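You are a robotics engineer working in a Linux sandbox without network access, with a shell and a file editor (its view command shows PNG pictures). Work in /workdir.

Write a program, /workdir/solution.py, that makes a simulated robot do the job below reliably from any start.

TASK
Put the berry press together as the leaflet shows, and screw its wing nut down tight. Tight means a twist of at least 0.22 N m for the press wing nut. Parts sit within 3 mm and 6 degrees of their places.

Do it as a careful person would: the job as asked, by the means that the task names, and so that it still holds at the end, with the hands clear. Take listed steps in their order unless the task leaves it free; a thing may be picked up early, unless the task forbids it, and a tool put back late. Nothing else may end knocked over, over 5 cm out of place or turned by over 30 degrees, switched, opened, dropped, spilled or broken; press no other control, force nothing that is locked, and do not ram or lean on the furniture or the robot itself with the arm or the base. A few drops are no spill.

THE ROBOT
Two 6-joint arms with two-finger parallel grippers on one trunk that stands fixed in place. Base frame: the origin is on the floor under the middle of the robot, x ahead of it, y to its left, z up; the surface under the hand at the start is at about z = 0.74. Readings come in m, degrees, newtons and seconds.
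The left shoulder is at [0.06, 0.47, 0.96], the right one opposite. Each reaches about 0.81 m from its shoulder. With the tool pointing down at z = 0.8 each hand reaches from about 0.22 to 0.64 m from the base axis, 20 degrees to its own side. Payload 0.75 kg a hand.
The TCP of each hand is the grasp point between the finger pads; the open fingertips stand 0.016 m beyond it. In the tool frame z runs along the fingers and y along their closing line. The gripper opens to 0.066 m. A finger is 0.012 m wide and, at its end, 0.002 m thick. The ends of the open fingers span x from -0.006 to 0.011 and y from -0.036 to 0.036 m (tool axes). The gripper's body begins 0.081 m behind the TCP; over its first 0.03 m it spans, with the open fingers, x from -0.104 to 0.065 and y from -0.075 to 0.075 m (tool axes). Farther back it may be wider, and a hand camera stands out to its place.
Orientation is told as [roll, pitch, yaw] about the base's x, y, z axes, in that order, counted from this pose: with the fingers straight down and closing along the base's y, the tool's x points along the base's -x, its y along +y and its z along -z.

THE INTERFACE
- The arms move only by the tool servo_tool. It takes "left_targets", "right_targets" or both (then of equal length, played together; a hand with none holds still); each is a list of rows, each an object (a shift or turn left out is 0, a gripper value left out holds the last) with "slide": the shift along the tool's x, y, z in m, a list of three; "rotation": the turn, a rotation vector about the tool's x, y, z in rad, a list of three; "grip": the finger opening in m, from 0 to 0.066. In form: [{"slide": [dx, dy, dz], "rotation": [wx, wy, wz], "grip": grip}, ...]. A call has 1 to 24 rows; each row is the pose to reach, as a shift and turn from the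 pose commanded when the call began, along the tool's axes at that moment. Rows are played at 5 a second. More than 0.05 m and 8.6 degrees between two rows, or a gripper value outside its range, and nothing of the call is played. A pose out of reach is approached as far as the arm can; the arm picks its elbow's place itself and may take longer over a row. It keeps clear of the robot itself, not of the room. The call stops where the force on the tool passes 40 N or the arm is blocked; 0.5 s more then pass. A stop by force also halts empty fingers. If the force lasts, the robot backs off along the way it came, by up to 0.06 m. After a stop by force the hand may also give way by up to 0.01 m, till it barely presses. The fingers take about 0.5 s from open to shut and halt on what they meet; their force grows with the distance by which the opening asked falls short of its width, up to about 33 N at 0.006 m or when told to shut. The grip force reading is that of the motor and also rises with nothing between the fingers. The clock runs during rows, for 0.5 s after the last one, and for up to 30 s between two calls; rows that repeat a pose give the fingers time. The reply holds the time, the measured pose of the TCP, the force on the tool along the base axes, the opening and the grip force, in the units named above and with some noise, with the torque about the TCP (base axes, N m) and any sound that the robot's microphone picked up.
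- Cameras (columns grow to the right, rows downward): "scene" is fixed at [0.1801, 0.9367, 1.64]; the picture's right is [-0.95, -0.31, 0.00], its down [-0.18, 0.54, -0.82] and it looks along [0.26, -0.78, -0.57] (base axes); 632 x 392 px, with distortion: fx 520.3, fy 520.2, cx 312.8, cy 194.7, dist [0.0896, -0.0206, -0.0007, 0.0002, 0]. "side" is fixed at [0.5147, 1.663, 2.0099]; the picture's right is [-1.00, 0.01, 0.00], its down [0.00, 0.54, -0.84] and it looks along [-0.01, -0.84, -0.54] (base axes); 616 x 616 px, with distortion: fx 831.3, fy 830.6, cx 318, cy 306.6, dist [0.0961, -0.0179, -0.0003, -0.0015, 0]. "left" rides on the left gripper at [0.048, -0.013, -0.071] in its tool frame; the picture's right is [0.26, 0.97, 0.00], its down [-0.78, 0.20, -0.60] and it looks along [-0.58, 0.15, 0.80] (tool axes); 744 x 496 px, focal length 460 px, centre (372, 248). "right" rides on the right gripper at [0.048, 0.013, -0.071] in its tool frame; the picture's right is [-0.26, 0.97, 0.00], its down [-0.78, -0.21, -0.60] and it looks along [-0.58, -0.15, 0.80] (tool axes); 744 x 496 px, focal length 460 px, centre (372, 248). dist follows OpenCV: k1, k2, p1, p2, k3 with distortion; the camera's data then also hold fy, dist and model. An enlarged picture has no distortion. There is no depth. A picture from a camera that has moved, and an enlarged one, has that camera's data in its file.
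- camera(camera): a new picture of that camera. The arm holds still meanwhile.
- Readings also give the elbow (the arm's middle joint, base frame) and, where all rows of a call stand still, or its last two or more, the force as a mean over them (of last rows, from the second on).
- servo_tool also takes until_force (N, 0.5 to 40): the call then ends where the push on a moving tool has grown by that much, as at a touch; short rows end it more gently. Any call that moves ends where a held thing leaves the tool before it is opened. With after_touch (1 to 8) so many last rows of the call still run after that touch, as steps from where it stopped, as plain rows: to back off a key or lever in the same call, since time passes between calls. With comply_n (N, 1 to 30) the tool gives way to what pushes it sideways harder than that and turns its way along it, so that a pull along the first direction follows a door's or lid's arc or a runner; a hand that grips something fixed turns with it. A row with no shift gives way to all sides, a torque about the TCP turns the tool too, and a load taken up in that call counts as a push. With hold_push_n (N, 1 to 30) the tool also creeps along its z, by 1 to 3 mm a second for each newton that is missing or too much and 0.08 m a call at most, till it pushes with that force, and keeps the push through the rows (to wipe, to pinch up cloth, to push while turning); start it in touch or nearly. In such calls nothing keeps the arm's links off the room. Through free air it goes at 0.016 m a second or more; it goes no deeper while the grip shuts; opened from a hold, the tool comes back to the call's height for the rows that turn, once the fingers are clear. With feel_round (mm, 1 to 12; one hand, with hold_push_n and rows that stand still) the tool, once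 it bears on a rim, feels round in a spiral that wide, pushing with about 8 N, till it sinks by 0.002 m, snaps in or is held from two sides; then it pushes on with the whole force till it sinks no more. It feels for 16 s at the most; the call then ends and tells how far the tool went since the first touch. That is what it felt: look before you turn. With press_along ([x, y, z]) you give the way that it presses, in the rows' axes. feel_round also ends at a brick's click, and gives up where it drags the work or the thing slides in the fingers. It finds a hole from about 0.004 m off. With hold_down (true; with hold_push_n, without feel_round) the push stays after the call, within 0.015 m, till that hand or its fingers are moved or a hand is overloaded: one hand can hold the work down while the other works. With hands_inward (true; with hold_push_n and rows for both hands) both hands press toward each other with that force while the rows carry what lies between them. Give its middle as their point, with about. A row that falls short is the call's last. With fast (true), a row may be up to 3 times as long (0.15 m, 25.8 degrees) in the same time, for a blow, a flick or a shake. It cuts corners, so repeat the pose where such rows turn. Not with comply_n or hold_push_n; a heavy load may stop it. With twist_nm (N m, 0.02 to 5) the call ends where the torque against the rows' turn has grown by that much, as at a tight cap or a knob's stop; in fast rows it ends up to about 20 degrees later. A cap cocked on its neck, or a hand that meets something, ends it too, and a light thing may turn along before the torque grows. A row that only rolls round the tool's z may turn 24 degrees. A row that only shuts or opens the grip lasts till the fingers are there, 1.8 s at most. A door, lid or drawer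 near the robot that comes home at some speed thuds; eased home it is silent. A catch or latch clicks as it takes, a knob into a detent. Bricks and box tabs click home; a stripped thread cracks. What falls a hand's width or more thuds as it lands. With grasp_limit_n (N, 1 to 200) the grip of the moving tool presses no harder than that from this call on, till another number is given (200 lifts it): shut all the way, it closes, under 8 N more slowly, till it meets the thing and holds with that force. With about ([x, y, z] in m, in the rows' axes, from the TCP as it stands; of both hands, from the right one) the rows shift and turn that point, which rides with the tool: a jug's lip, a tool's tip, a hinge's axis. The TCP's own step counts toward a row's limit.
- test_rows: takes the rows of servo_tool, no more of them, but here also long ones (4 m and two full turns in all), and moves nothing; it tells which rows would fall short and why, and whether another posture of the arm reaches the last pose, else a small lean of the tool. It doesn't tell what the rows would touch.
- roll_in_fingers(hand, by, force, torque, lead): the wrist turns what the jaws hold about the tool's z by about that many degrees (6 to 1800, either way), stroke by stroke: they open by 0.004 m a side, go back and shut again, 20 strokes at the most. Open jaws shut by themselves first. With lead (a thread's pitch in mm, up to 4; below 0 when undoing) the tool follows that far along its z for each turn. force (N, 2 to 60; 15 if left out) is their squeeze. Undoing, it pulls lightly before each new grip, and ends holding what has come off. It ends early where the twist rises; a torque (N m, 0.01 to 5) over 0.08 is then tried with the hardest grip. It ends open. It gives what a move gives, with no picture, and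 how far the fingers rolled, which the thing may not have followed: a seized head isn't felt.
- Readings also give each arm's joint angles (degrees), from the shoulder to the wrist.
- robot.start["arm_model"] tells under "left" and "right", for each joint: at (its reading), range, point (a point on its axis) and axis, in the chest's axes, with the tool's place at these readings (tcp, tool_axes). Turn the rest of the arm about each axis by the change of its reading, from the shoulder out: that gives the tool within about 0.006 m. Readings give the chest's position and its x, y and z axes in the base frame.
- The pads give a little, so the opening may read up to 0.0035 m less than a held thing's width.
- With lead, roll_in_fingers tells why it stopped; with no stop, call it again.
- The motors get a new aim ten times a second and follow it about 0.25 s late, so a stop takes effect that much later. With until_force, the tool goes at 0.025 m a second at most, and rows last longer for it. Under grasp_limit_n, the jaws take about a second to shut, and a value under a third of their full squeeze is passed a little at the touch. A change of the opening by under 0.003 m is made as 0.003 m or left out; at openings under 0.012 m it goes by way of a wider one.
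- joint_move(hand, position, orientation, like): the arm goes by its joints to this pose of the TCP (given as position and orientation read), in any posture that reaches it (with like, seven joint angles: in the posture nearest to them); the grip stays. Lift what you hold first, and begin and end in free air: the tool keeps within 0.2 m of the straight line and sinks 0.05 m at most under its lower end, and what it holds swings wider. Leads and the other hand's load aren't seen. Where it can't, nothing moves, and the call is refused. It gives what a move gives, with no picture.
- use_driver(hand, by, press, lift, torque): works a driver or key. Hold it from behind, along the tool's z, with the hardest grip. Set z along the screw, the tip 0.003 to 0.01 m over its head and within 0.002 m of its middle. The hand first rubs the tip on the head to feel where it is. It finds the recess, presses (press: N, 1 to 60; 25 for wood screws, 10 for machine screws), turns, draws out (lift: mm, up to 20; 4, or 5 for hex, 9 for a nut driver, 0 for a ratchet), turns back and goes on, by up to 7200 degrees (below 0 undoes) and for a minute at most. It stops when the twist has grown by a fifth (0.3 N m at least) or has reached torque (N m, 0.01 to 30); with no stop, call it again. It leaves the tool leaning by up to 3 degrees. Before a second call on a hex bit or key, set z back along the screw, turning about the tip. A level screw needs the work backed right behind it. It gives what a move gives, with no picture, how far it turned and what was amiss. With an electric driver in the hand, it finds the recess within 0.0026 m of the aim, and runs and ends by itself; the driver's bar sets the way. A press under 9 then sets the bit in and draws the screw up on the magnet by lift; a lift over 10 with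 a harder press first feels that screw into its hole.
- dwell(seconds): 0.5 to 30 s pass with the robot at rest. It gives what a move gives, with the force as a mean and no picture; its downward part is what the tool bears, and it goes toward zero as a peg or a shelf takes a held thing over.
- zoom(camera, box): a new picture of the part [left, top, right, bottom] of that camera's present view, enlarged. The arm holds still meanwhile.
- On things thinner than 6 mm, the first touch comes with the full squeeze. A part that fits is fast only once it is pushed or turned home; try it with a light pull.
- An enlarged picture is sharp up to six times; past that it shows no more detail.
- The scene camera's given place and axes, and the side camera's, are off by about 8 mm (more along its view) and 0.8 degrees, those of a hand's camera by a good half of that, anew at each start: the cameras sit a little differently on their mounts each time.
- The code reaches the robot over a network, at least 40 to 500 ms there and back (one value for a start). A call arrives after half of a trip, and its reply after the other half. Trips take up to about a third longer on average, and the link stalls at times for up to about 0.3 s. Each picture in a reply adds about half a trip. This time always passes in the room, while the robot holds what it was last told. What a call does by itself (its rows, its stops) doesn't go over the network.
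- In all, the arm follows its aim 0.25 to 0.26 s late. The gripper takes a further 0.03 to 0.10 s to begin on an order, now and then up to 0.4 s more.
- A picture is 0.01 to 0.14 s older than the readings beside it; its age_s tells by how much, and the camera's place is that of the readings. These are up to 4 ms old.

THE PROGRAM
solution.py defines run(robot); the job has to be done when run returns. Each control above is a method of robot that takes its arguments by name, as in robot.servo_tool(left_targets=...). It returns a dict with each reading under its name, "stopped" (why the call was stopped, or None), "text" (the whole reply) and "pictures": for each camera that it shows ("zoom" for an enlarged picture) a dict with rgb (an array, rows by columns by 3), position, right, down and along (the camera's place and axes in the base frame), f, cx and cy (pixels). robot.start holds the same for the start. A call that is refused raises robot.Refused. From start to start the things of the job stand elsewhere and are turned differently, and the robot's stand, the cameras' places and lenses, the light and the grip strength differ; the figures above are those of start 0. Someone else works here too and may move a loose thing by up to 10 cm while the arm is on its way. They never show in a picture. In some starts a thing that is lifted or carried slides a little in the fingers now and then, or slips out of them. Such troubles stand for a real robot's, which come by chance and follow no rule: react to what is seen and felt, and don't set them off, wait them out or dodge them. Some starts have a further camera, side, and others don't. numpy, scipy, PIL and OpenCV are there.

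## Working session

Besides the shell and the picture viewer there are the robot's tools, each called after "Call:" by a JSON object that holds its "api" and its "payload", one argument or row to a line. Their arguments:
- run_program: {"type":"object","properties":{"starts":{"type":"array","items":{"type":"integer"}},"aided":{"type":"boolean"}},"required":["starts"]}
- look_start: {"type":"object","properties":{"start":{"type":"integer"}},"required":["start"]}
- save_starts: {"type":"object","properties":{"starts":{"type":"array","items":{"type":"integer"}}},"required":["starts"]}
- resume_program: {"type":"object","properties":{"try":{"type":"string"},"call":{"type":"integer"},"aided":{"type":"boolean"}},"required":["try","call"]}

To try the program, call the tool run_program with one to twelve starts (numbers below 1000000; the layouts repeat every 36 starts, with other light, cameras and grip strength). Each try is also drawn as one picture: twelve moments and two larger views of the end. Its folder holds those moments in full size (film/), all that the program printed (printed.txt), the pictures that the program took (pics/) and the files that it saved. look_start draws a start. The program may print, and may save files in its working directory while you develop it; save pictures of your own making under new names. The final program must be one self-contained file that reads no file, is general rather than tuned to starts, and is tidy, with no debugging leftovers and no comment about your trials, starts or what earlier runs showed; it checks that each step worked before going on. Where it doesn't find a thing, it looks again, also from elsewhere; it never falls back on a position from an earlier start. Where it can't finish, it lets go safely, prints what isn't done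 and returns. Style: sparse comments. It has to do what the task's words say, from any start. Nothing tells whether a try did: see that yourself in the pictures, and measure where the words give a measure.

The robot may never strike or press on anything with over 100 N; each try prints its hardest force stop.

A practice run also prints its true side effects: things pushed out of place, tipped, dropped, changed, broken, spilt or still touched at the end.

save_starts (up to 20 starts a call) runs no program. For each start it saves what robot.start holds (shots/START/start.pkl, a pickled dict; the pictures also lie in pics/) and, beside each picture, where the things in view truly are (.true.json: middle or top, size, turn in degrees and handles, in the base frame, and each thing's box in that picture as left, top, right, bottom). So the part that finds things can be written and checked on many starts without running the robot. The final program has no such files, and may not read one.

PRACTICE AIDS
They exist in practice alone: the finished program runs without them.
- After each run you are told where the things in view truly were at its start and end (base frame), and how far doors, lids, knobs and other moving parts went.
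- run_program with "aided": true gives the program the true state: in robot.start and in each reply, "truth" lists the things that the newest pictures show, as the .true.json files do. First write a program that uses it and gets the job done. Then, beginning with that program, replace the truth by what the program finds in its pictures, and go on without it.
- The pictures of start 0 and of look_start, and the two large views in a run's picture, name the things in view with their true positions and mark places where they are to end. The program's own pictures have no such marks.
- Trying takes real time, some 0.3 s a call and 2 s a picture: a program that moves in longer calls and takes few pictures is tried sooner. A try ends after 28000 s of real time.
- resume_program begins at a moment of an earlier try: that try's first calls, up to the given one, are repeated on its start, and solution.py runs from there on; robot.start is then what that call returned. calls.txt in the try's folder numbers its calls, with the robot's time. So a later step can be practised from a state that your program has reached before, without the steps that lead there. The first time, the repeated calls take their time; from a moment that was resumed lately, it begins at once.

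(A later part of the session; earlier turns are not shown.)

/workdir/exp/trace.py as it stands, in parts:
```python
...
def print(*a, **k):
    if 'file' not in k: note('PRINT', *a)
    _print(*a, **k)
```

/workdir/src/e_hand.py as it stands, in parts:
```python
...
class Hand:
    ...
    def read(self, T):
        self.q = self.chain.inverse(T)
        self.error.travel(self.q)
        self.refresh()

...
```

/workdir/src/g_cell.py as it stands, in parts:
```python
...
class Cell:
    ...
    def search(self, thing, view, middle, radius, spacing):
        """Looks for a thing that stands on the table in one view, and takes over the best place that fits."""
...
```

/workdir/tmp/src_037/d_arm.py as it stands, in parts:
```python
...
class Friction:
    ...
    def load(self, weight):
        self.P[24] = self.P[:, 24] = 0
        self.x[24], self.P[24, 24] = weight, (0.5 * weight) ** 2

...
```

```bash
cd /workdir; cat > tmp/hoopstat.py <<'EOF'
import pickle,glob,sys,re,numpy as np
def offs(truth):
    out={}
    for t in truth:
        if 'stave' in t['name']:
            c=np.array(t['centre'][:2])-[.53,-.05]
            if abs(np.hypot(*c)-.056)<.01:
                k=int(round((np.degrees(np.arctan2(c[1],c[0]))-20)/40))%9; a=np.radians(20+40*k)
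                out[20+40*k]=round(float(np.linalg.norm(c-.056*np.array([np.cos(a),np.sin(a)]))*1000),1)
    return out
for r in sorted(sum([glob.glob('/workdir/runs/%s_start*'%n) for n in sys.argv[1:]],[])):
    L=open(r+'/trace.txt').read().split('\n')
    i=[k for k,l in enumerate(L) if 'SITS True basket' in l]
    if not i: continue
    low=[l for l in L[:i[0]] if 'lower to' in l][-1]
    d=pickle.load(open(sorted(glob.glob(r+'/see*.pkl'))[-1],'rb'))
    o=offs(d[4]); k=max(o,key=o.get) if o else None
    print(r[14:],re.search(r'\(.*\)',low).group(0),re.search(r'F \[[^]]*\]',low).group(0),re.search(r'xyz \[[^]]*\]',L[i[0]]).group(0),len(o),k,o.get(k))
EOF
python3 tmp/hoopstat.py 033 037 039 040
```

```text
033_start11 (0.4 -2.0 0.7 | -0.6 -0.5 -0.2) F [12.3  9.6  1.7] xyz [  0.9   1.  134.4] 9 100 1.1
033_start13 (-1.3 -0.8 0.6 | -0.1 0.6 179.9) F [12.9 10.1 -0.5] xyz [ -0.2  -1.  134.6] 9 180 1.0
033_start15 (0.2 1.6 0.1 | 0.0 -0.1 0.5) F [17.6 14.8 -2.1] xyz [ -1.3   0.7 134.5] 9 220 1.0
033_start16 (0.7 0.2 0.4 | 0.1 0.4 -0.2) F [ 3.3  3.9 -0.1] xyz [ -0.9   0.6 134.2] 9 100 0.7
033_start17 (1.5 -0.4 1.4 | -1.1 -1.0 0.7) F [11.2 10.1  6.5] xyz [ -0.3   1.3 134.5] 9 100 1.1
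033_start19 (2.2 -0.6 0.8 | 1.0 -1.0 -179.7) F [13.5 10.5  3.2] xyz [ -1.    0.5 134.5] 9 60 1.1
033_start20 (0.7 -0.8 0.7 | 0.5 0.6 -0.2) F [-7.1 -7.5  0.6] xyz [  0.7   1.1 134.2] 9 20 1.1
033_start21 (0.2 0.3 0.6 | -0.2 -0.1 0.2) F [11.1  9.4  0.7] xyz [ -0.2   0.5 134.5] 9 300 1.1
033_start22 (1.0 -1.8 2.0 | -1.6 1.6 179.6) F [12.9 10.3  4.5] xyz [  0.8   0.5 134.4] 9 100 0.7
033_start7 (-0.8 -1.3 0.5 | -0.4 -0.4 -0.5) F [ -8.5 -10.8  -0.2] xyz [  1.2  -1.4 134.3] 9 100 0.7
033_start8 (-0.3 0.2 0.5 | -0.4 0.6 179.2) F [ 2.3  1.1 -0.9] xyz [ -0.7  -0.2 134.3] 9 220 1.0
037_start131 (0.2 -0.3 0.6 | -0.4 0.5 179.9) F [-0.8  1.1 -1.7] xyz [  0.1   0.6 134.4] 9 140 1.0
037_start132 (0.5 -1.7 0.7 | 0.0 -0.3 179.5) F [11.5  7.5  1.5] xyz [  1.2   0.8 134.6] 9 220 0.9
037_start133 (1.0 -0.1 0.8 | -1.0 0.6 -179.9) F [-8.4 -8.9  0. ] xyz [ -0.7   1.9 134.3] 9 300 1.1
037_start134 (0.7 0.0 0.7 | 0.4 -0.5 -179.4) F [-14.1 -11.4  -3.9] xyz [ -0.2   2.  134.5] 9 260 1.4
037_start135 (-1.3 -2.0 0.5 | -0.3 1.8 179.4) F [6.7 4.4 0.7] xyz [  1.1  -0.9 134.5] 9 340 0.6
037_start136 (1.3 -0.4 1.7 | 1.9 -1.8 -179.9) F [10.1 10.   5.8] xyz [ -0.5  -0.  134.5] 9 260 0.9
037_start137 (0.1 0.1 0.7 | 0.5 -0.3 179.4) F [-4.4 -5.9 -0.7] xyz [ -1.    0.2 134.3] 9 140 1.0
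037_start138 (-1.1 -1.4 0.7 | 0.2 -0.6 179.9) F [-6.3 -6.3 -0.9] xyz [  1.5  -0.9 134.5] 9 340 0.6
037_start139 (0.1 0.8 0.4 | -0.1 0.1 180.0) F [-13.5 -11.5  -3.2] xyz [ -1.2  -0.8 134.4] 9 20 0.6
037_start140 (-0.4 -0.5 0.8 | -0.5 0.6 179.6) F [3.3 1.  1.4] xyz [ -0.1  -0.8 134.4] 9 140 0.9
037_start142 (1.9 -0.7 1.5 | 1.3 -0.8 -179.9) F [7.6 7.3 4.7] xyz [  0.2   1.9 134.5] 9 260 0.7
037_start143 (-1.3 -3.1 1.3 | 1.5 -2.4 -180.0) F [8.7 3.5 0.8] xyz [  1.   -1.6 134.5] 9 140 0.9
039_start228 (0.1 0.5 0.6 | 1.1 -1.4 179.7) F [ 9.1 10.3 -6.4] xyz [ -0.1   0.4 134.5] 9 260 1.2
039_start229 (-0.8 -0.9 0.5 | -0.4 0.6 179.5) F [-9.2 -9.7 -0.7] xyz [  0.4   0.  134.3] 9 20 0.6
039_start230 (-0.3 -2.3 2.1 | 1.2 -1.6 -180.0) F [-12.6 -11.1  -0.3] xyz [  2.   -0.1 134.6] 9 60 1.5
039_start231 (1.1 -0.8 0.6 | 0.9 -0.6 -179.8) F [13.2 11.7  2.8] xyz [ -0.2  -0.1 134.4] 9 100 0.7
039_start232 (1.8 -0.9 0.2 | -0.5 -0.2 -179.8) F [5.8 6.  2.1] xyz [  0.2   1.9 134.1] 9 20 1.1
039_start233 (1.0 -0.2 0.5 | -0.5 0.6 180.0) F [8.6 7.1 1.9] xyz [ -0.4   0.5 134.6] 9 220 1.0
039_start234 (-0.6 -0.4 0.6 | -0.5 -0.0 179.2) F [ 3.6  2.6 -4.3] xyz [  1.1  -0.4 134.4] 9 260 0.7
039_start235 (0.1 -0.2 0.2 | -0.4 0.2 179.9) F [-9.1 -8.5 -1.6] xyz [  0.3  -0.1 134.5] 9 300 0.5
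039_start236 (0.6 -0.0 0.7 | 1.0 -1.1 179.7) F [-4.9 -6.6  1.4] xyz [ -0.3  -0.  134.2] 9 300 1.1
039_start237 (-0.1 -0.1 0.1 | -0.1 0.1 179.9) F [6.8 7.  3.2] xyz [  0.2  -0.5 134.4] 9 20 1.1
039_start238 (1.2 -0.7 1.8 | -1.9 1.4 179.8) F [12.4 12.   3.9] xyz [ -0.6  -0.4 134.4] 9 220 1.0
039_start239 (0.5 -2.2 1.4 | -1.3 2.4 179.8) F [9.7 6.6 5.5] xyz [  1.4   0.7 134.5] 9 220 1.0
040_start233 (0.1 0.0 0.6 | -0.3 0.4 179.8) F [ 8.   7.4 -1.4] xyz [ -0.2  -0.3 134.6] 9 140 1.0
040_start236 (-0.3 -1.3 0.6 | 0.5 -0.4 179.6) F [-4.6 -7.7  1. ] xyz [  0.8  -0.5 134.3] 9 220 1.0
040_start240 (2.2 -1.6 0.6 | -0.7 0.8 179.9) F [12.7 10.   7.2] xyz [  0.9   1.3 134.4] 9 140 0.9
040_start241 (1.4 -0.1 0.2 | -0.6 0.3 -179.6) F [7.  8.8 0.2] xyz [ -0.2   0.9 134.4] 9 260 0.7
040_start242 (-0.0 -1.1 0.5 | -0.4 0.2 179.8) F [4.7 2.9 2.2] xyz [  1.3  -0.5 134.4] 9 140 0.9
040_start243 (-0.6 -1.4 0.8 | -0.6 1.0 179.5) F [-9.9 -9.7 -1. ] xyz [  1.   -0.3 134.5] 9 140 1.0
040_start244 (0.9 -0.9 0.1 | -0.4 0.7 -179.9) F [10.9 10.  -0.3] xyz [  0.7   1.4 134.4] 9 20 1.1
040_start245 (0.4 0.1 0.2 | 0.1 0.1 -180.0) F [-6.3 -7.8  0.6] xyz [ -0.6   0.4 134.4] 9 140 1.0
040_start246 (-0.3 0.3 0.4 | 0.6 -0.4 179.6) F [ 7.5  5.4 -1.1] xyz [ -0.4  -0.6 134.3] 9 20 0.6
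040_start247 (1.3 -1.9 1.6 | 1.4 -1.5 -179.7) F [8.  7.9 3.3] xyz [  2.2   1.7 134.5] 9 220 2.8
040_start248 (1.3 -0.8 0.2 | 0.0 -0.2 -179.5) F [4.5 5.8 2.2] xyz [  0.4   0.8 134.4] 9 180 1.0
040_start249 (-0.0 -2.0 1.1 | 0.7 -1.3 -180.0) F [9.6 7.5 4.5] xyz [  0.8  -0.1 134.5] 9 180 1.0
```

```bash
cd /workdir; ls; wc -l src/*.py; cat build.py
```

```text
build.py
dev.py
ev.sh
exp
last.sh
mont.py
off.py
pics
runs
shots
solution.py
src
start0
t.sh
tab.py
tmp
   327 src/a_core.py
   226 src/b_fit.py
   150 src/c_shapes.py
   218 src/d_arm.py
   214 src/e_hand.py
   113 src/f_space.py
   398 src/g_cell.py
   281 src/h_handling.py
   261 src/i_job.py
   180 src/j_nut.py
    43 src/z_run.py
  2411 total
import sys,glob,re
# python3 build.py [extra files...]  -> solution.py ; without arguments: the tidy final (dev hooks stripped)
parts=sorted(glob.glob('/workdir/src/[a-y]_*.py'))+(sys.argv[1:] or ['/workdir/src/z_run.py'])
text=''.join(open(p).read() for p in parts)
if not sys.argv[1:]:
    text=text.replace("\n    def note(self, *args):\n        pass\n","")
    text=''.join(l for l in text.splitlines(True) if 'self.note(' not in l and '# dev' not in l)
open('/workdir/solution.py','w').write(text)
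```

```bash
cd /workdir; cat src/i_job.py
```

```text
# ---------------------------------------------------------------- the job

def grasps(at, towards, width, spare, tilts):
    return [Grasp(mm(*at), towards * DEG, tilt * DEG, width * MM, spare * MM) for tilt in tilts]


def both_ways(tilts):
    return [sign * tilt for tilt in tilts for sign in (1, -1)]


class Job(Handling):
    def __init__(self, robot):
        super().__init__(robot)
        self.sockets = {}
        self.grid.grasps = grasps((0, 0, 16), 0, 28, 10, np.arange(45, 61, 2.5))
        self.plate.grasps = grasps((0, 0, 76), 0, 29.6, 10, range(30, 51, 4))
        self.block.grasps = grasps((0, 0, 21), 0, 50, 8, range(20, 61, 5))
        self.collar.grasps = grasps((0, 0, 11.5), 0, 38, 10, range(20, 56, 5))
        self.hoop.grasps = [g for way in (90, -90) for g in grasps((59.8, 0, 31), way, 5.9, 5, range(10, 51, 5))]
        self.nut.grasps = grasps((0, 0, 12.5), 0, 25.6, 8, range(30, 61, 5))
        self.grid.weight, self.hoop.weight, self.plate.weight, self.block.weight, self.collar.weight = 0.8, 1.5, 4.5, 0.5, 0.7
        self.plate.rescues = grasps((0, 0, 76), 0, 29.6, 10, both_ways(range(45, 106, 10)))
        self.block.rescues = grasps((0, 0, 21), 0, 50, 8, both_ways(range(40, 91, 10)))
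        self.nut.rescues = grasps((-23, 0, 24), 0, 5.3, 9, range(30, 56, 5))
        self.nut.rescues += [Grasp(mm(-23.5, -4 * np.sign(way * t), 25), way * DEG, t * DEG, 17.5 * MM, 4 * MM, -24 * DEG)
                             for way in (90, -90) for t in both_ways(range(45, 106, 15))]

    def unpack(self):
        super().unpack()
        standing = grasps((0, 0, 100), 0, 9.9, 7, range(10, 66, 5))
        lying = grasps((0, 0, 92), 0, 9.9, 7, both_ways(range(45, 136, 15)))
        for z, tilts in ((92, range(45, 136, 15)), (70, range(50, 131, 20))):
            lying += [Grasp(mm(0, -7 * np.sign(t), z), 90 * DEG, t * DEG, 30 * MM, 5 * MM) for t in both_ways(tilts)]
        for stave in self.staves:
            stave.grasps, stave.rescues = standing, lying

    def on_rod(self, height, drop=0.0):
        return Seat(self.base.frame.T @ pose(EZ * height), ROD_TOP - height, drop=drop)

    def socket(self, angle):
        T = self.base.frame.T @ upright((0, 0, 0), angle * DEG)
        return Seat(T @ upright([SOCKET_RADIUS, 0, FLOOR], np.pi / 2), SOCKET_TOP - FLOOR, 0.025 * T[:3, 0])

    def spots(self, thing, asides=(0.05, 0.0, -0.05), tumble=(0, 0), pitch=15 * DEG):
        """Seats on the bare table between the arms and the press."""
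        rests, seats = thing.rests([tumble], pitch), []
        radius = np.hypot(*apply(rests[0], thing.skin)[:, :2].T).max()
        others = [t for t in self.known() if t is not thing]
        for aside in asides:
            place = self.base.frame.T[:3, 3] - EX * (0.16 + radius * (tumble[0] == 0)) + EY * aside
            if all(t.shape.distance(apply(inv(t.frame.world), [place + EZ * 0.005]))[0] > radius + 0.03 for t in others):
                seats += [Seat(shifted(rest, place)) for rest in rests]
        return seats

    def rescue_spots(self, thing):
        """Seats where a fallen thing can be stood up, and seats where it can be laid down handier first."""
        asides = (0.3, 0.2, 0.1, 0.0, -0.1)
        lean = 22 * (thing is self.nut and tilt_of(thing.frame.world) > 45 * DEG)
        return self.spots(thing, asides, (lean, 0), 30 * DEG), self.spots(thing, asides, (90, 0), 30 * DEG) * thing.flat

    def choose(self, thing, grasps, seats, spots):
        """The merit, the hand, the grasp and the next seat: one of seats, or a spot from where they are in reach."""
        ways = [(hand, grasp) for hand in self.hands for grasp in grasps]

        def setting(hand, grasp, seats):
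            return max([(self.best_turn(hand, thing, grasp.T, grasp.release, s)[0], s) for s in seats],
                       key=first, default=(-np.inf, None))

        picks = [self.best_pick(hand, thing, grasp)[0] for hand, grasp in ways]
        if max(picks, default=-np.inf) == -np.inf:
            return -np.inf,
        ends = [setting(hand, grasp, seats) for hand, grasp in ways]
        sets = [end[0] - 0.3 * (abs(grasp.tilt) - 0.55) ** 2 for end, (_, grasp) in zip(ends, ways)]
        i = np.argmax(np.add(sets, picks))
        best = sets[i] + picks[i], *ways[i], ends[i][1]
        if best[0] < max(sets) - 1.0:
            firsts, seconds = ([i for i in np.argsort(scores)[::-1][:n] if scores[i] > -np.inf]
                               for scores, n in ((picks, 8), (sets, 3 + 5 * (len(seats) > 1))))
            for spot in spots:
                onward = max([sets[i] + self.best_pick(ways[i][0], thing, ways[i][1], spot.T)[0] for i in seconds],
                             default=-np.inf) - 0.7
                for i in firsts:
                    if onward + picks[i] > best[0]:
                        best = max(best, (onward + picks[i] + setting(*ways[i], [spot])[0], *ways[i], spot), key=first)
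        return best

    def plan(self, thing, seat):
        """The hand, the grasp and the next seat on the way to the final one."""
        best = self.choose(thing, thing.grasps, [seat], self.spots(thing))
        if best[0] < (-2 if 10 * DEG < tilt_of(thing.frame.world) < 170 * DEG else -9):
            best = max(best, self.choose(thing, thing.rescues, *self.rescue_spots(thing)), key=first)
        if best[0] == -np.inf:
            raise OutOfReach('the %s is out of reach' % thing.name)
        return best[1:]

    def sits(self, thing, seat):
        """Whether the pictures show the thing on the seat."""
        turn = np.round(yaw_of(inv(seat.T) @ thing.frame.world) / np.pi) * np.pi
        T = seat.raised(0, turn)
        thing.put(T, spread(1.5, 2))
        if not self.see(self.all_views(thing), [thing], least=0.62):
            return False
        off = np.abs(gap(T, thing.frame.world))
        thing.placed = np.linalg.norm(off[:3]) < 2.8 * MM and np.linalg.norm(off[3:5 + bool(thing.symmetry)]) < 5 * DEG
        return thing.placed

    def back_off(self, hand, seat):
        """Gets a hand that met with trouble into free air."""
        if hand.holding():
            foot = hand.held.frame.world[:3, 3] - seat.T[:3, 3]
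            rise = seat.entry + 0.015 - foot[2] if np.hypot(*foot[:2]) < 0.015 else 0.0
            hand.lift(max(rise, 0.01))
        elif hand.hold:
            self.let_go(hand)
        for arm in self.hands:
            arm.anchor()

    def put_aside(self, hand):
        """Stands the held thing on the table, or lays it down where it cannot stand."""
        thing, grip = hand.held, inv(hand.held.frame.T)
        handy = self.spots(thing)
        if abs(thing.home[2, 3] - self.table) < 3 * MM:
            handy.append(Seat(upright(np.r_[thing.home[:2, 3], self.table], yaw_of(thing.home))))
        for spots in (handy, *self.rescue_spots(thing)):
            options = [(self.best_turn(hand, thing, grip, hand.hold.release, spot)[0], spot) for spot in spots]
            score, spot = max(options, key=first, default=(-np.inf, None))
            if score > -np.inf:
                return self.set_down(hand, spot)
        raise Trouble('no free place for the ' + thing.name)

    def lay_down(self, hand):
        """Lowers the held thing by feel onto the bare table, however it sits in the fingers, and lets go."""
        side = np.sign(hand.chain.shoulder[1])
        for spot in self.spots(hand.held, side * np.array([0.2, 0.1, 0.3, 0.0]))[:1]:
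            place = spot.T[:3, 3]
            self.go(hand, pose(place + EZ * 0.15, leaning(hand.bearing(place), 20 * DEG)))
        hand.lower(np.r_[apply(hand.tool.T, PAD)[:2], self.table + 15 * MM], PAD, 8 * MM)
        self.let_go(hand)

    def find(self, thing, seat):
        """Looks for a thing that has been moved or has fallen."""
        middle = np.r_[thing.centre[:2], self.table]
        guesses = [thing.frame.world] + [thing.home] * (thing.home is not None)
        thing.cov = None
        for hand in self.hands:
            self.rest(hand)
        if np.hypot(*(middle - seat.T[:3, 3])[:2]) < 0.03 and self.sits(thing, seat):
            return
        for place in [middle] + [middle + 0.18 * heading(a) for a in np.radians([180, 90, 270, 0])]:
            thing.put(guesses[0], None)
            if self.track_down(thing, self.views_of(place), place, guesses):
                return
        thing.put(guesses[0], None)
        raise Missing('cannot find the ' + thing.name)

    def fit(self, thing, seat):
        """Brings a thing to its seat, by way of the table where need be, and makes up for mishaps."""
        hand, goal, mishaps, misses, shaken = self.right, seat, 0, 0, False
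        for _ in range(50):
            try:
                if shaken:
                    self.back_off(hand, goal)
                    shaken = False
                if thing.cov is None:
                    self.find(thing, seat)
                elif not hand.held:
                    hand, grasp, goal = self.plan(thing, seat)
                    self.take(hand, thing, grasp)
                    misses = 0
                elif misses > 3:
                    thing.cov = None
                    self.lay_down(hand)
                elif misses > 1:
                    self.put_aside(hand)
                else:
                    self.set_down(hand, goal, misses > 0)
                    if goal is seat and not self.sits(thing, seat):
                        raise Lost('the %s does not sit in its place' % thing.name)
                    if 10 * DEG < tilt_of(goal.T) < 45 * DEG:
                        thing.cov = None
            except Trouble as trouble:
                print(trouble)
                mishaps, misses, shaken = mishaps + (5 if isinstance(trouble, Missing) else 1), misses + 1, True
                if isinstance(trouble, Lost) or (hand.held and not hand.holding()):
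                    thing.cov = None
                if mishaps > 9 or isinstance(trouble, OutOfReach):
                    raise
            if thing.placed:
                return
        raise Trouble('the %s does not get to its place' % thing.name)

    def withdraw(self):
        """Sets down what is still held and takes both hands away."""
        for hand in self.hands:
            for move in (lambda h: h.holding() and self.put_aside(h), lambda h: h.holding() and self.lay_down(h),
                         lambda h: h.hold and self.let_go(h), self.rest):
                try:
                    move(hand)
                except Exception as trouble:
                    print(trouble)

    def fill(self, angle):
        """Puts a stave into a socket: a stray one if it can be had, else the one nearest to the left arm's side."""
        def urgency(stave):
            return (tilt_of(stave.frame.world) > 10 * DEG) + 3 * stave.centre[1] - stave.centre[0]

        for stave in sorted((s for s in self.staves if not s.placed), key=urgency, reverse=True):
            try:
                self.sockets[stave] = self.socket(angle)
                return self.fit(stave, self.sockets[stave])
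            except OutOfReach:
                continue
        raise Trouble('no stave is within reach')

    def lean(self, stave, views):
        """How far a stave leans in its socket, or None if it is not there."""
        T, options = self.sockets[stave].T, []
        for lean, odds in ((0, 0), (4.5 * DEG, 9), (-4.5 * DEG, 9)):
            stave.put(T, spread(0.4, [3, 0.5, 0.7]))
            fit = self.attempt(views, [stave], reach=0, start={stave.frame: T @ pose(R=rot(EX * lean))})
            options.append((fit.evidence(stave) - odds, fit))
        fit = max(options, key=first)[1]
        stave.put(fit.result[stave.frame], spread(0.7, 0.7))
        return None if fit.evidence(stave) < 0 else tilt_of(inv(T) @ stave.frame.world)

    def straighten(self, stave):
        seat = self.sockets[stave]
        score, hand, grasp = max([(self.best_pick(h, stave, g)[0], h, g) for h in self.hands for g in stave.grasps], key=first)
        try:
            if score > -np.inf:
                self.take(hand, stave, grasp, 0.0)
            if hand.held:
                T = stave.frame.world
                hand.glide(upright(T[:3, 3], yaw_of(T)) @ inv(stave.frame.T), 0.002, free=False)
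                self.let_go(hand)
        except Trouble as trouble:
            print(trouble)
            hand.held = None
            stave.put(seat.T, spread(1, 1))
            self.back_off(hand, seat)

    def check_staves(self):
        """Sees to it that every stave still stands upright in its socket."""
        point = apply(self.base.frame.T, [0, 0, FLOOR + 0.07])
        for _ in range(3):
            for hand in self.hands:
                self.look_at(hand, point, (0.22, 0.28), (35, 50))
            views = [hand.picture() for hand in self.hands] + self.zooms(point, 0.12)
            self.see(views)
            leans = {stave: self.lean(stave, views) for stave in self.staves}
            amiss = [stave for stave, lean in leans.items() if lean is None or lean > 2 * DEG]
            if not amiss:
                return
            for stave in amiss:
                if leans[stave] is None:
                    stave.placed, stave.cov = False, None
                    self.fit(stave, self.sockets[stave])
                else:
                    self.straighten(stave)
```

```bash
cd /workdir; cat src/h_handling.py; cat src/z_run.py
```

```text
# ---------------------------------------------------------------- picking up and setting down

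PAD = mm(3.3, 0, 9)
UNLOADED = np.zeros((0, 3))


class Grasp:
    """The tool's pose in a thing's frame, with the fingers' pads at a point of it."""

    def __init__(self, at, towards, tilt, width, spare, slant=0.0):
        R = rot(EY * slant) @ leaning(towards, tilt)
        self.T, self.tilt = pose(at - R @ PAD, R), tilt
        self.width, self.opening = width, min(width + 2 * spare, OPEN)
        self.release = min(width + 12 * MM, OPEN)


class Seat:
    """Where a thing is to stand.

    entry: how far above that its foot meets what guides it; aside: where it waits to be measured;
    drop: how far above it may be let go where the hand has no room; stroke: how far it is then screwed on.
    """

    def __init__(self, T, entry=0.0, aside=(0, 0, 0), drop=0.0, stroke=0.0):
        self.T, self.entry, self.aside, self.drop, self.stroke = T, entry, np.array(aside, float), drop, stroke

    def raised(self, height, turn=0.0):
        return shifted(self.T, EZ * height) @ upright((0, 0, 0), turn)


def way_out(T):
    return shifted(backed(T, 0.03), EZ * 0.008)


def merit(room, clear):
    if room < 0 or clear < 1.5 * MM:
        return -np.inf
    return -np.exp(-room / (7 * DEG)) - np.exp(-clear / (5 * MM))


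class Handling(Cell):
    def best_pick(self, hand, thing, grasp, T=None):
        """The merit and the tool's pose of the best way to take a thing that stands at T."""
        T = thing.frame.world if T is None else T
        others = self.space(hand, [thing], grasp.opening, UNLOADED, [])
        others.table -= 5 * MM
        own = Space(hand, [Body(thing.shape, Frame(T))], -np.inf, grasp.opening)
        best = -np.inf, None
        for likeness in thing.likenesses():
            at = T @ likeness @ grasp.T
            way = np.array([backed(at, 0.045), backed(at, 0.022), at, shifted(at, EZ * 0.035)])
            score = merit(*others.rate(way)) if at[2, 2] < -0.3 else -np.inf
            if score > best[0] and own.rate(way[:3])[1] > 0:
                best = score, at
        return best

    def way_down(self, grip, seat, turn, drop):
        heights = np.linspace(seat.entry + 8 * MM, drop, 2 + int(seat.entry / 0.03))
        way = [seat.raised(z, turn) @ grip for z in heights]
        way += [seat.raised(drop, turn - a) @ grip for a in np.arange(seat.stroke, 0, -0.4)[::-1]]
        return np.array([shifted(way[0], seat.aside)] + way + [way_out(way[-1])])

    def best_turn(self, hand, thing, grip, opening, seat):
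        """The merit, the turn and the height of release of the best way to set a thing on its seat."""
        space = self.space(hand, [thing], opening, UNLOADED, [])
        space.table -= 5 * MM
        best = -np.inf, None, None
        for turn in np.arange(0, 2 * np.pi, 10 * DEG) if seat.stroke else thing.turns():
            for drop in np.arange(0, seat.drop + MM, 4 * MM):
                room, clear = space.rate(self.way_down(grip, seat, turn, drop))
                score = merit(room, clear) - drop / 0.08
                if score > best[0]:
                    best = score, turn, drop
                if room < 0 or clear > 12 * MM:
                    break
        return best

    def check_place(self, hand, thing, mm, deg, least):
        T, views = thing.frame.world, [hand.picture()]
        thing.cov = resting(T, mm, deg / 3 if thing.flat and tilt_of(T) < 10 * DEG else deg)
        if not (self.see(views, [thing], least=least)
                or self.see(views + self.zooms(thing.centre, 0.12), [thing], least=least)):
            raise Lost('the %s is not where it was' % thing.name)
        return views

    def look_over(self, hand, thing, near):
        """Checks from a safe distance, on the way to a pose, that a thing still stands in its place."""
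        for T in self.viewpoints(hand, thing.centre, (0.2, 0.25), (30, 45), near, [])[:1]:
            self.make_room(hand, [T])
            self.go(hand, T, OPEN)
            views = self.check_place(hand, thing, 3, 3, 0.6)
            if thing is self.hoop:
                self.scan(views, thing, resting(thing.frame.world, 0.3, 3))

    def take(self, hand, thing, grasp, rise=0.035):
        """Takes a thing and lifts it a little, unless a closer look calls for a new plan."""
        at, was = self.best_pick(hand, thing, grasp)[1], thing.frame.world
        self.make_room(hand, [at, backed(at, 0.045)])
        self.look_over(hand, thing, at)
        at = self.best_pick(hand, thing, grasp)[1]
        if at is None or np.abs(gap(was, thing.frame.world)[3:]).max() > 15 * DEG:
            return
        thing.frame.T = thing.home = at @ inv(grasp.T)
        self.go(hand, backed(at, 0.045), grasp.opening)
        self.check_place(hand, thing, 2, 2, 0.5)
        hand.hold = grasp
        hand.glide(backed(thing.frame.world @ grasp.T, 0.02))
        self.check_place(hand, thing, 1.5, 1.5, 0.45)
        at = thing.frame.world @ grasp.T
        hand.glide(at, relax=False)
        hand.settle(apply(at, PAD), PAD, 1.0 * MM, 1.2 * MM, 3)
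        hand.relax()
        hand.grip(0, 5)
        if not -4.5 * MM < hand.width - grasp.width < 2.5 * MM:
            raise Lost('the fingers missed the ' + thing.name)
        across = hand.tool.T[:3, 1]
        T = shifted(thing.frame.world, across * (across @ (apply(hand.tool.T, PAD) - apply(at, PAD))))
        thing.put(T, spread(0.7, 1), hand.tool)
        hand.held = thing
        if thing.flat:
            self.lay_flush(hand)
        if rise:
            hand.friction.load(thing.weight)
            hand.glide(shifted(hand.tool.T, EZ * rise), 0.005, free=False)
        self.feel(hand)

    def lay_flush(self, hand):
        """The pads turn a flat thing till its faces lie against them."""
        T = hand.held.frame.T
        face = T[:3, np.argmax(np.abs(T[1, :3]))]
        T = pose(PAD, rot(np.cross(face, EY) * np.sign(face[1]))) @ pose(-PAD) @ T
        hand.held.frame.T = shifted(T, -EY * T[1, 3])
        hand.held.cov = self.loosened(hand, [0.7, 0.15, 0.7], [0.3, 1, 0.3])

    def loosened(self, hand, mm, deg):
        """The covariance of a held thing that may have shifted along, and turned about, the tool's axes."""
        back = inv(hand.held.frame.T)
        return pivoted(apply(back, PAD), back[:3, :3], mm, deg)

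    def feel(self, hand):
        if not hand.holding():
            raise Lost('the %s slipped out of the fingers' % hand.held.name)

    def post(self, watcher, thing, seat, way, anew):
        """Brings a hand to where it has a good view of a thing above its seat, clear of the other's way."""
        hand, above = self.other(watcher), seat.raised(seat.entry + 11 * MM)
        point, axis = apply(above, thing.middle * 0.5) - EZ * 0.02, apply(above, np.outer([0, 1, 2], thing.middle))
        others = hand.bodies + [b for T in way[[1, len(way) // 2, -2, -1]] for b in hand.bodies_at(T)]
        options, was, back = [], watcher.tool.T, inv(self.base.frame.T)
        poses = self.viewpoints(watcher, point, (0.21, 0.27), (22, 38, 52), others=others)
        if self.space(watcher, others=others).clearance(watcher.q) > 0.02:
            poses.append(was)
        for T in poses:
            watcher.tool.T = T
            eye, seen = watcher.camera.world[:3, 3], self.in_sight(thing, watcher.camera, watcher.lens_data)
            across = np.linalg.norm(np.cross(unit((point - eye) * [1, 1, 0]), unit(hand.tool.T[:3, 2] * [1, 1, 0])))
            score = np.sqrt(seen[0] * (20 + min(seen[1], 500))) * (0.7 + across)
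            if thing.flat:
                score *= 1 - 0.5 * self.base.shape.hides(apply(back, eye), apply(back, axis), 8 * MM).mean()
            if anew:
                score *= min(0.4 + 5 * np.linalg.norm(T[:3, 3] - was[:3, 3]), 1)
            options.append((score * (1.3 if T is was else 1), T))
        watcher.tool.T = was
        best = max(options, key=first, default=(0, self.rest_pose(watcher)))[1]
        if best is not was:
            self.go(watcher, best, OPEN, polite=True)

    def in_sight(self, thing, frame, lens):
        """How much of a thing and of the base a camera would show."""
        probe = copy.copy(self.eyes[0].whole)
        probe.frame, (probe.f, probe.size, probe.centre) = frame, lens
        self.stage([probe], [thing])
        return [probe.edges(body)[4].sum() for body in (thing, self.base)]

    def room_view(self, thing):
        """An enlarged picture from the fixed camera that has the better sight of a thing."""
        def sight(eye):
            return self.in_sight(thing, eye.frame, (4 * eye.whole.f, 4 * eye.whole.size, 4 * eye.whole.centre))[0]

        centre = thing.centre + 0.05 * unit(self.base.centre - thing.centre)
        view = max(self.eyes, key=sight).picture(centre, 0.12)
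        return [view] if view else []

    def all_views(self, thing):
        return [hand.picture() for hand in self.hands] + self.room_view(thing)

    def watch(self, hand, slid, swung):
        """Measures where the held thing is, with all cameras; it may have slid or swung farther than expected."""
        thing = hand.held
        self.feel(hand)
        views, known = self.all_views(thing), thing.cov

        def trial(slid, swung, odds, **search):
            across, askew = (0.05, 0.08) if thing.flat else (0.25 * slid, 0.3 * swung)
            thing.cov = known + self.loosened(hand, [slid, across, slid], [askew, swung, askew])
            fit = self.attempt(views, [thing], **search)
            return fit.evidence(thing) - odds, fit

        best = trial(slid, swung, 0)
        for seed, wider in enumerate(((4, 4), (7, 5), (4, 10), (8, 25), (6, 6))):
            if best[1].share(thing)[0] < 0.83:
                best = max(best, trial(*wider, 9, seed=seed), key=first)
        found = best[1].result
        for along in mm(-12, -9, -6, -3, 3, 6) if thing.flat else ():
            start = {**found, thing.frame: found[thing.frame] @ pose(EZ * along)}
            best = max(best, trial(8, 8, 9, reach=0, start=start), key=first)
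        thing.cov, (share, amount) = known, best[1].share(thing)
        if share < 0.55 or amount < 12:
            raise Trouble('cannot make out the %s in the hand' % thing.name)
        self.adopt(best[1], [thing])

    def hover(self, hand, seat, anew):
        """Brings the held thing to just above the entry of its seat; gives the turn and the drop."""
        thing, height = hand.held, seat.entry + 11 * MM

        def plan():
            _, turn, drop = self.best_turn(hand, thing, inv(thing.frame.T), hand.hold.release, seat)
            if turn is None:
                raise Trouble('no way to set the %s down' % thing.name)
            return turn, drop

        turn, drop = plan()
        way = self.way_down(inv(thing.frame.T), seat, turn, drop)
        self.make_room(hand, way)
        self.go(hand, shifted(way[0], EZ * 8 * MM))
        self.post(self.other(hand), thing, seat, way, anew)
        self.watch(hand, 1.5, 3)
        if thing.symmetry:
            turn = plan()[0]
        for _ in range(4):
            hand.glide(seat.raised(height, turn) @ inv(thing.frame.T))
            self.watch(hand, 0.5, 0.7)
            off = np.abs(gap(seat.raised(height, turn), thing.frame.world))
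            if off[:3].max() < 5 * MM and off[3:].max() < 2 * DEG:
                break
        hand.glide(seat.raised(height - 6 * MM, turn) @ inv(thing.frame.T), relax=False)
        hand.settle(seat.raised(height - 6 * MM)[:3, 3], thing.frame.T[:3, 3])
        return turn, drop

    def set_down(self, hand, seat, anew=False):
        thing = hand.held
        turn, drop = self.hover(hand, seat, anew)
        for _ in range(3):
            if all(hand.lower(seat.raised(height)[:3, 3], thing.frame.T[:3, 3], pace, 0.5 * MM) < 3 * MM
                   for height, pace in ((max(seat.entry - 24 * MM, drop), 4 * MM), (drop, 8 * MM))):
                break
            hand.relax()
            self.watch(hand, 1.5, 3)
            off = gap(seat.raised(0, turn), thing.frame.world)
            self.note(hand, drop, seat)
            if (off[2] < max(seat.drop, 3 * MM) or not seat.entry) and np.hypot(*off[3:5]) < 4 * DEG:
                break
            if off[2] > seat.entry - 0.012:
                raise Trouble('the %s does not go in' % thing.name)
            hand.lift(6 * MM)
            hand.glide(seat.raised(off[2] + 6 * MM, turn) @ inv(thing.frame.T), 0.003, free=False)
        else:
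            raise Trouble('the %s does not go down' % thing.name)
        self.note(hand, drop, seat)
        if seat.stroke:
            self.watch(hand, 1, 2)
            down = gap(seat.T, thing.frame.world)[2] - 3 * MM
            poses = [seat.raised(down, turn - a) @ inv(thing.frame.T) for a in np.linspace(0, seat.stroke, 25)[1:]]
            hand.follow(hand.error.solve(poses), free=False, relax=False)
        self.let_go(hand)
        thing.put(seat.raised(0, turn - seat.stroke), spread(1, 1))

    def let_go(self, hand):
        if hand.held:
            hand.held.put(hand.held.frame.world, hand.held.cov)
        hand.held = None
        hand.friction.load(0)
        hand.relax()
        hand.grip(hand.hold.release)
        hand.hold = None
        hand.glide(hand.drawn_in(way_out(hand.tool.T)), 0.005)

    def note(self, *args):
        pass


# ---------------------------------------------------------------- the leaflet's steps

def steps(press):
    """Each step's name, and what does it."""
    def staves(angles):
        for angle in angles:
            press.fill(angle)

    def hoop():
        press.check_staves()
        T = press.base.frame.T @ upright([0, 0, FLOOR + STAVE[2] - HOOP_LEDGE], np.pi / 2)
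        press.fit(press.hoop, Seat(T, HOOP_LEDGE))

    def nut():
        seat = press.on_rod(NUT_SEAT + THREAD)
        seat.stroke = 90 * DEG
        press.fit(press.nut, seat)

    return [('finding the parts', press.survey),
            ('the drain grid', lambda: press.fit(press.grid, press.on_rod(FLOOR, 24 * MM))),
            ('the far staves', lambda: staves((20, 60, 340, 300))),
            ('the near staves', lambda: staves((100, 220, 180, 260, 140))),
            ('the hoop', hoop),
            ('the plate', lambda: press.fit(press.plate, press.on_rod(PLATE_SEAT, 12 * MM))),
            ('the block', lambda: press.fit(press.block, press.on_rod(BLOCK_SEAT))),
            ('the collar', lambda: press.fit(press.collar, press.on_rod(COLLAR_SEAT))),
            ('starting the wing nut', nut),
            ('screwing the wing nut tight', press.screw_down)]


def run(robot):
    press = Press(robot)
    todo = steps(press)
    try:
        while todo:
            todo[0][1]()
            todo.pop(0)
        print('The press is put together and its wing nut is tight.')
    except Exception as trouble:
        print('Gave up: %s. Not done: %s.' % (trouble, ', '.join(name for name, _ in todo)))
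    press.withdraw()
```

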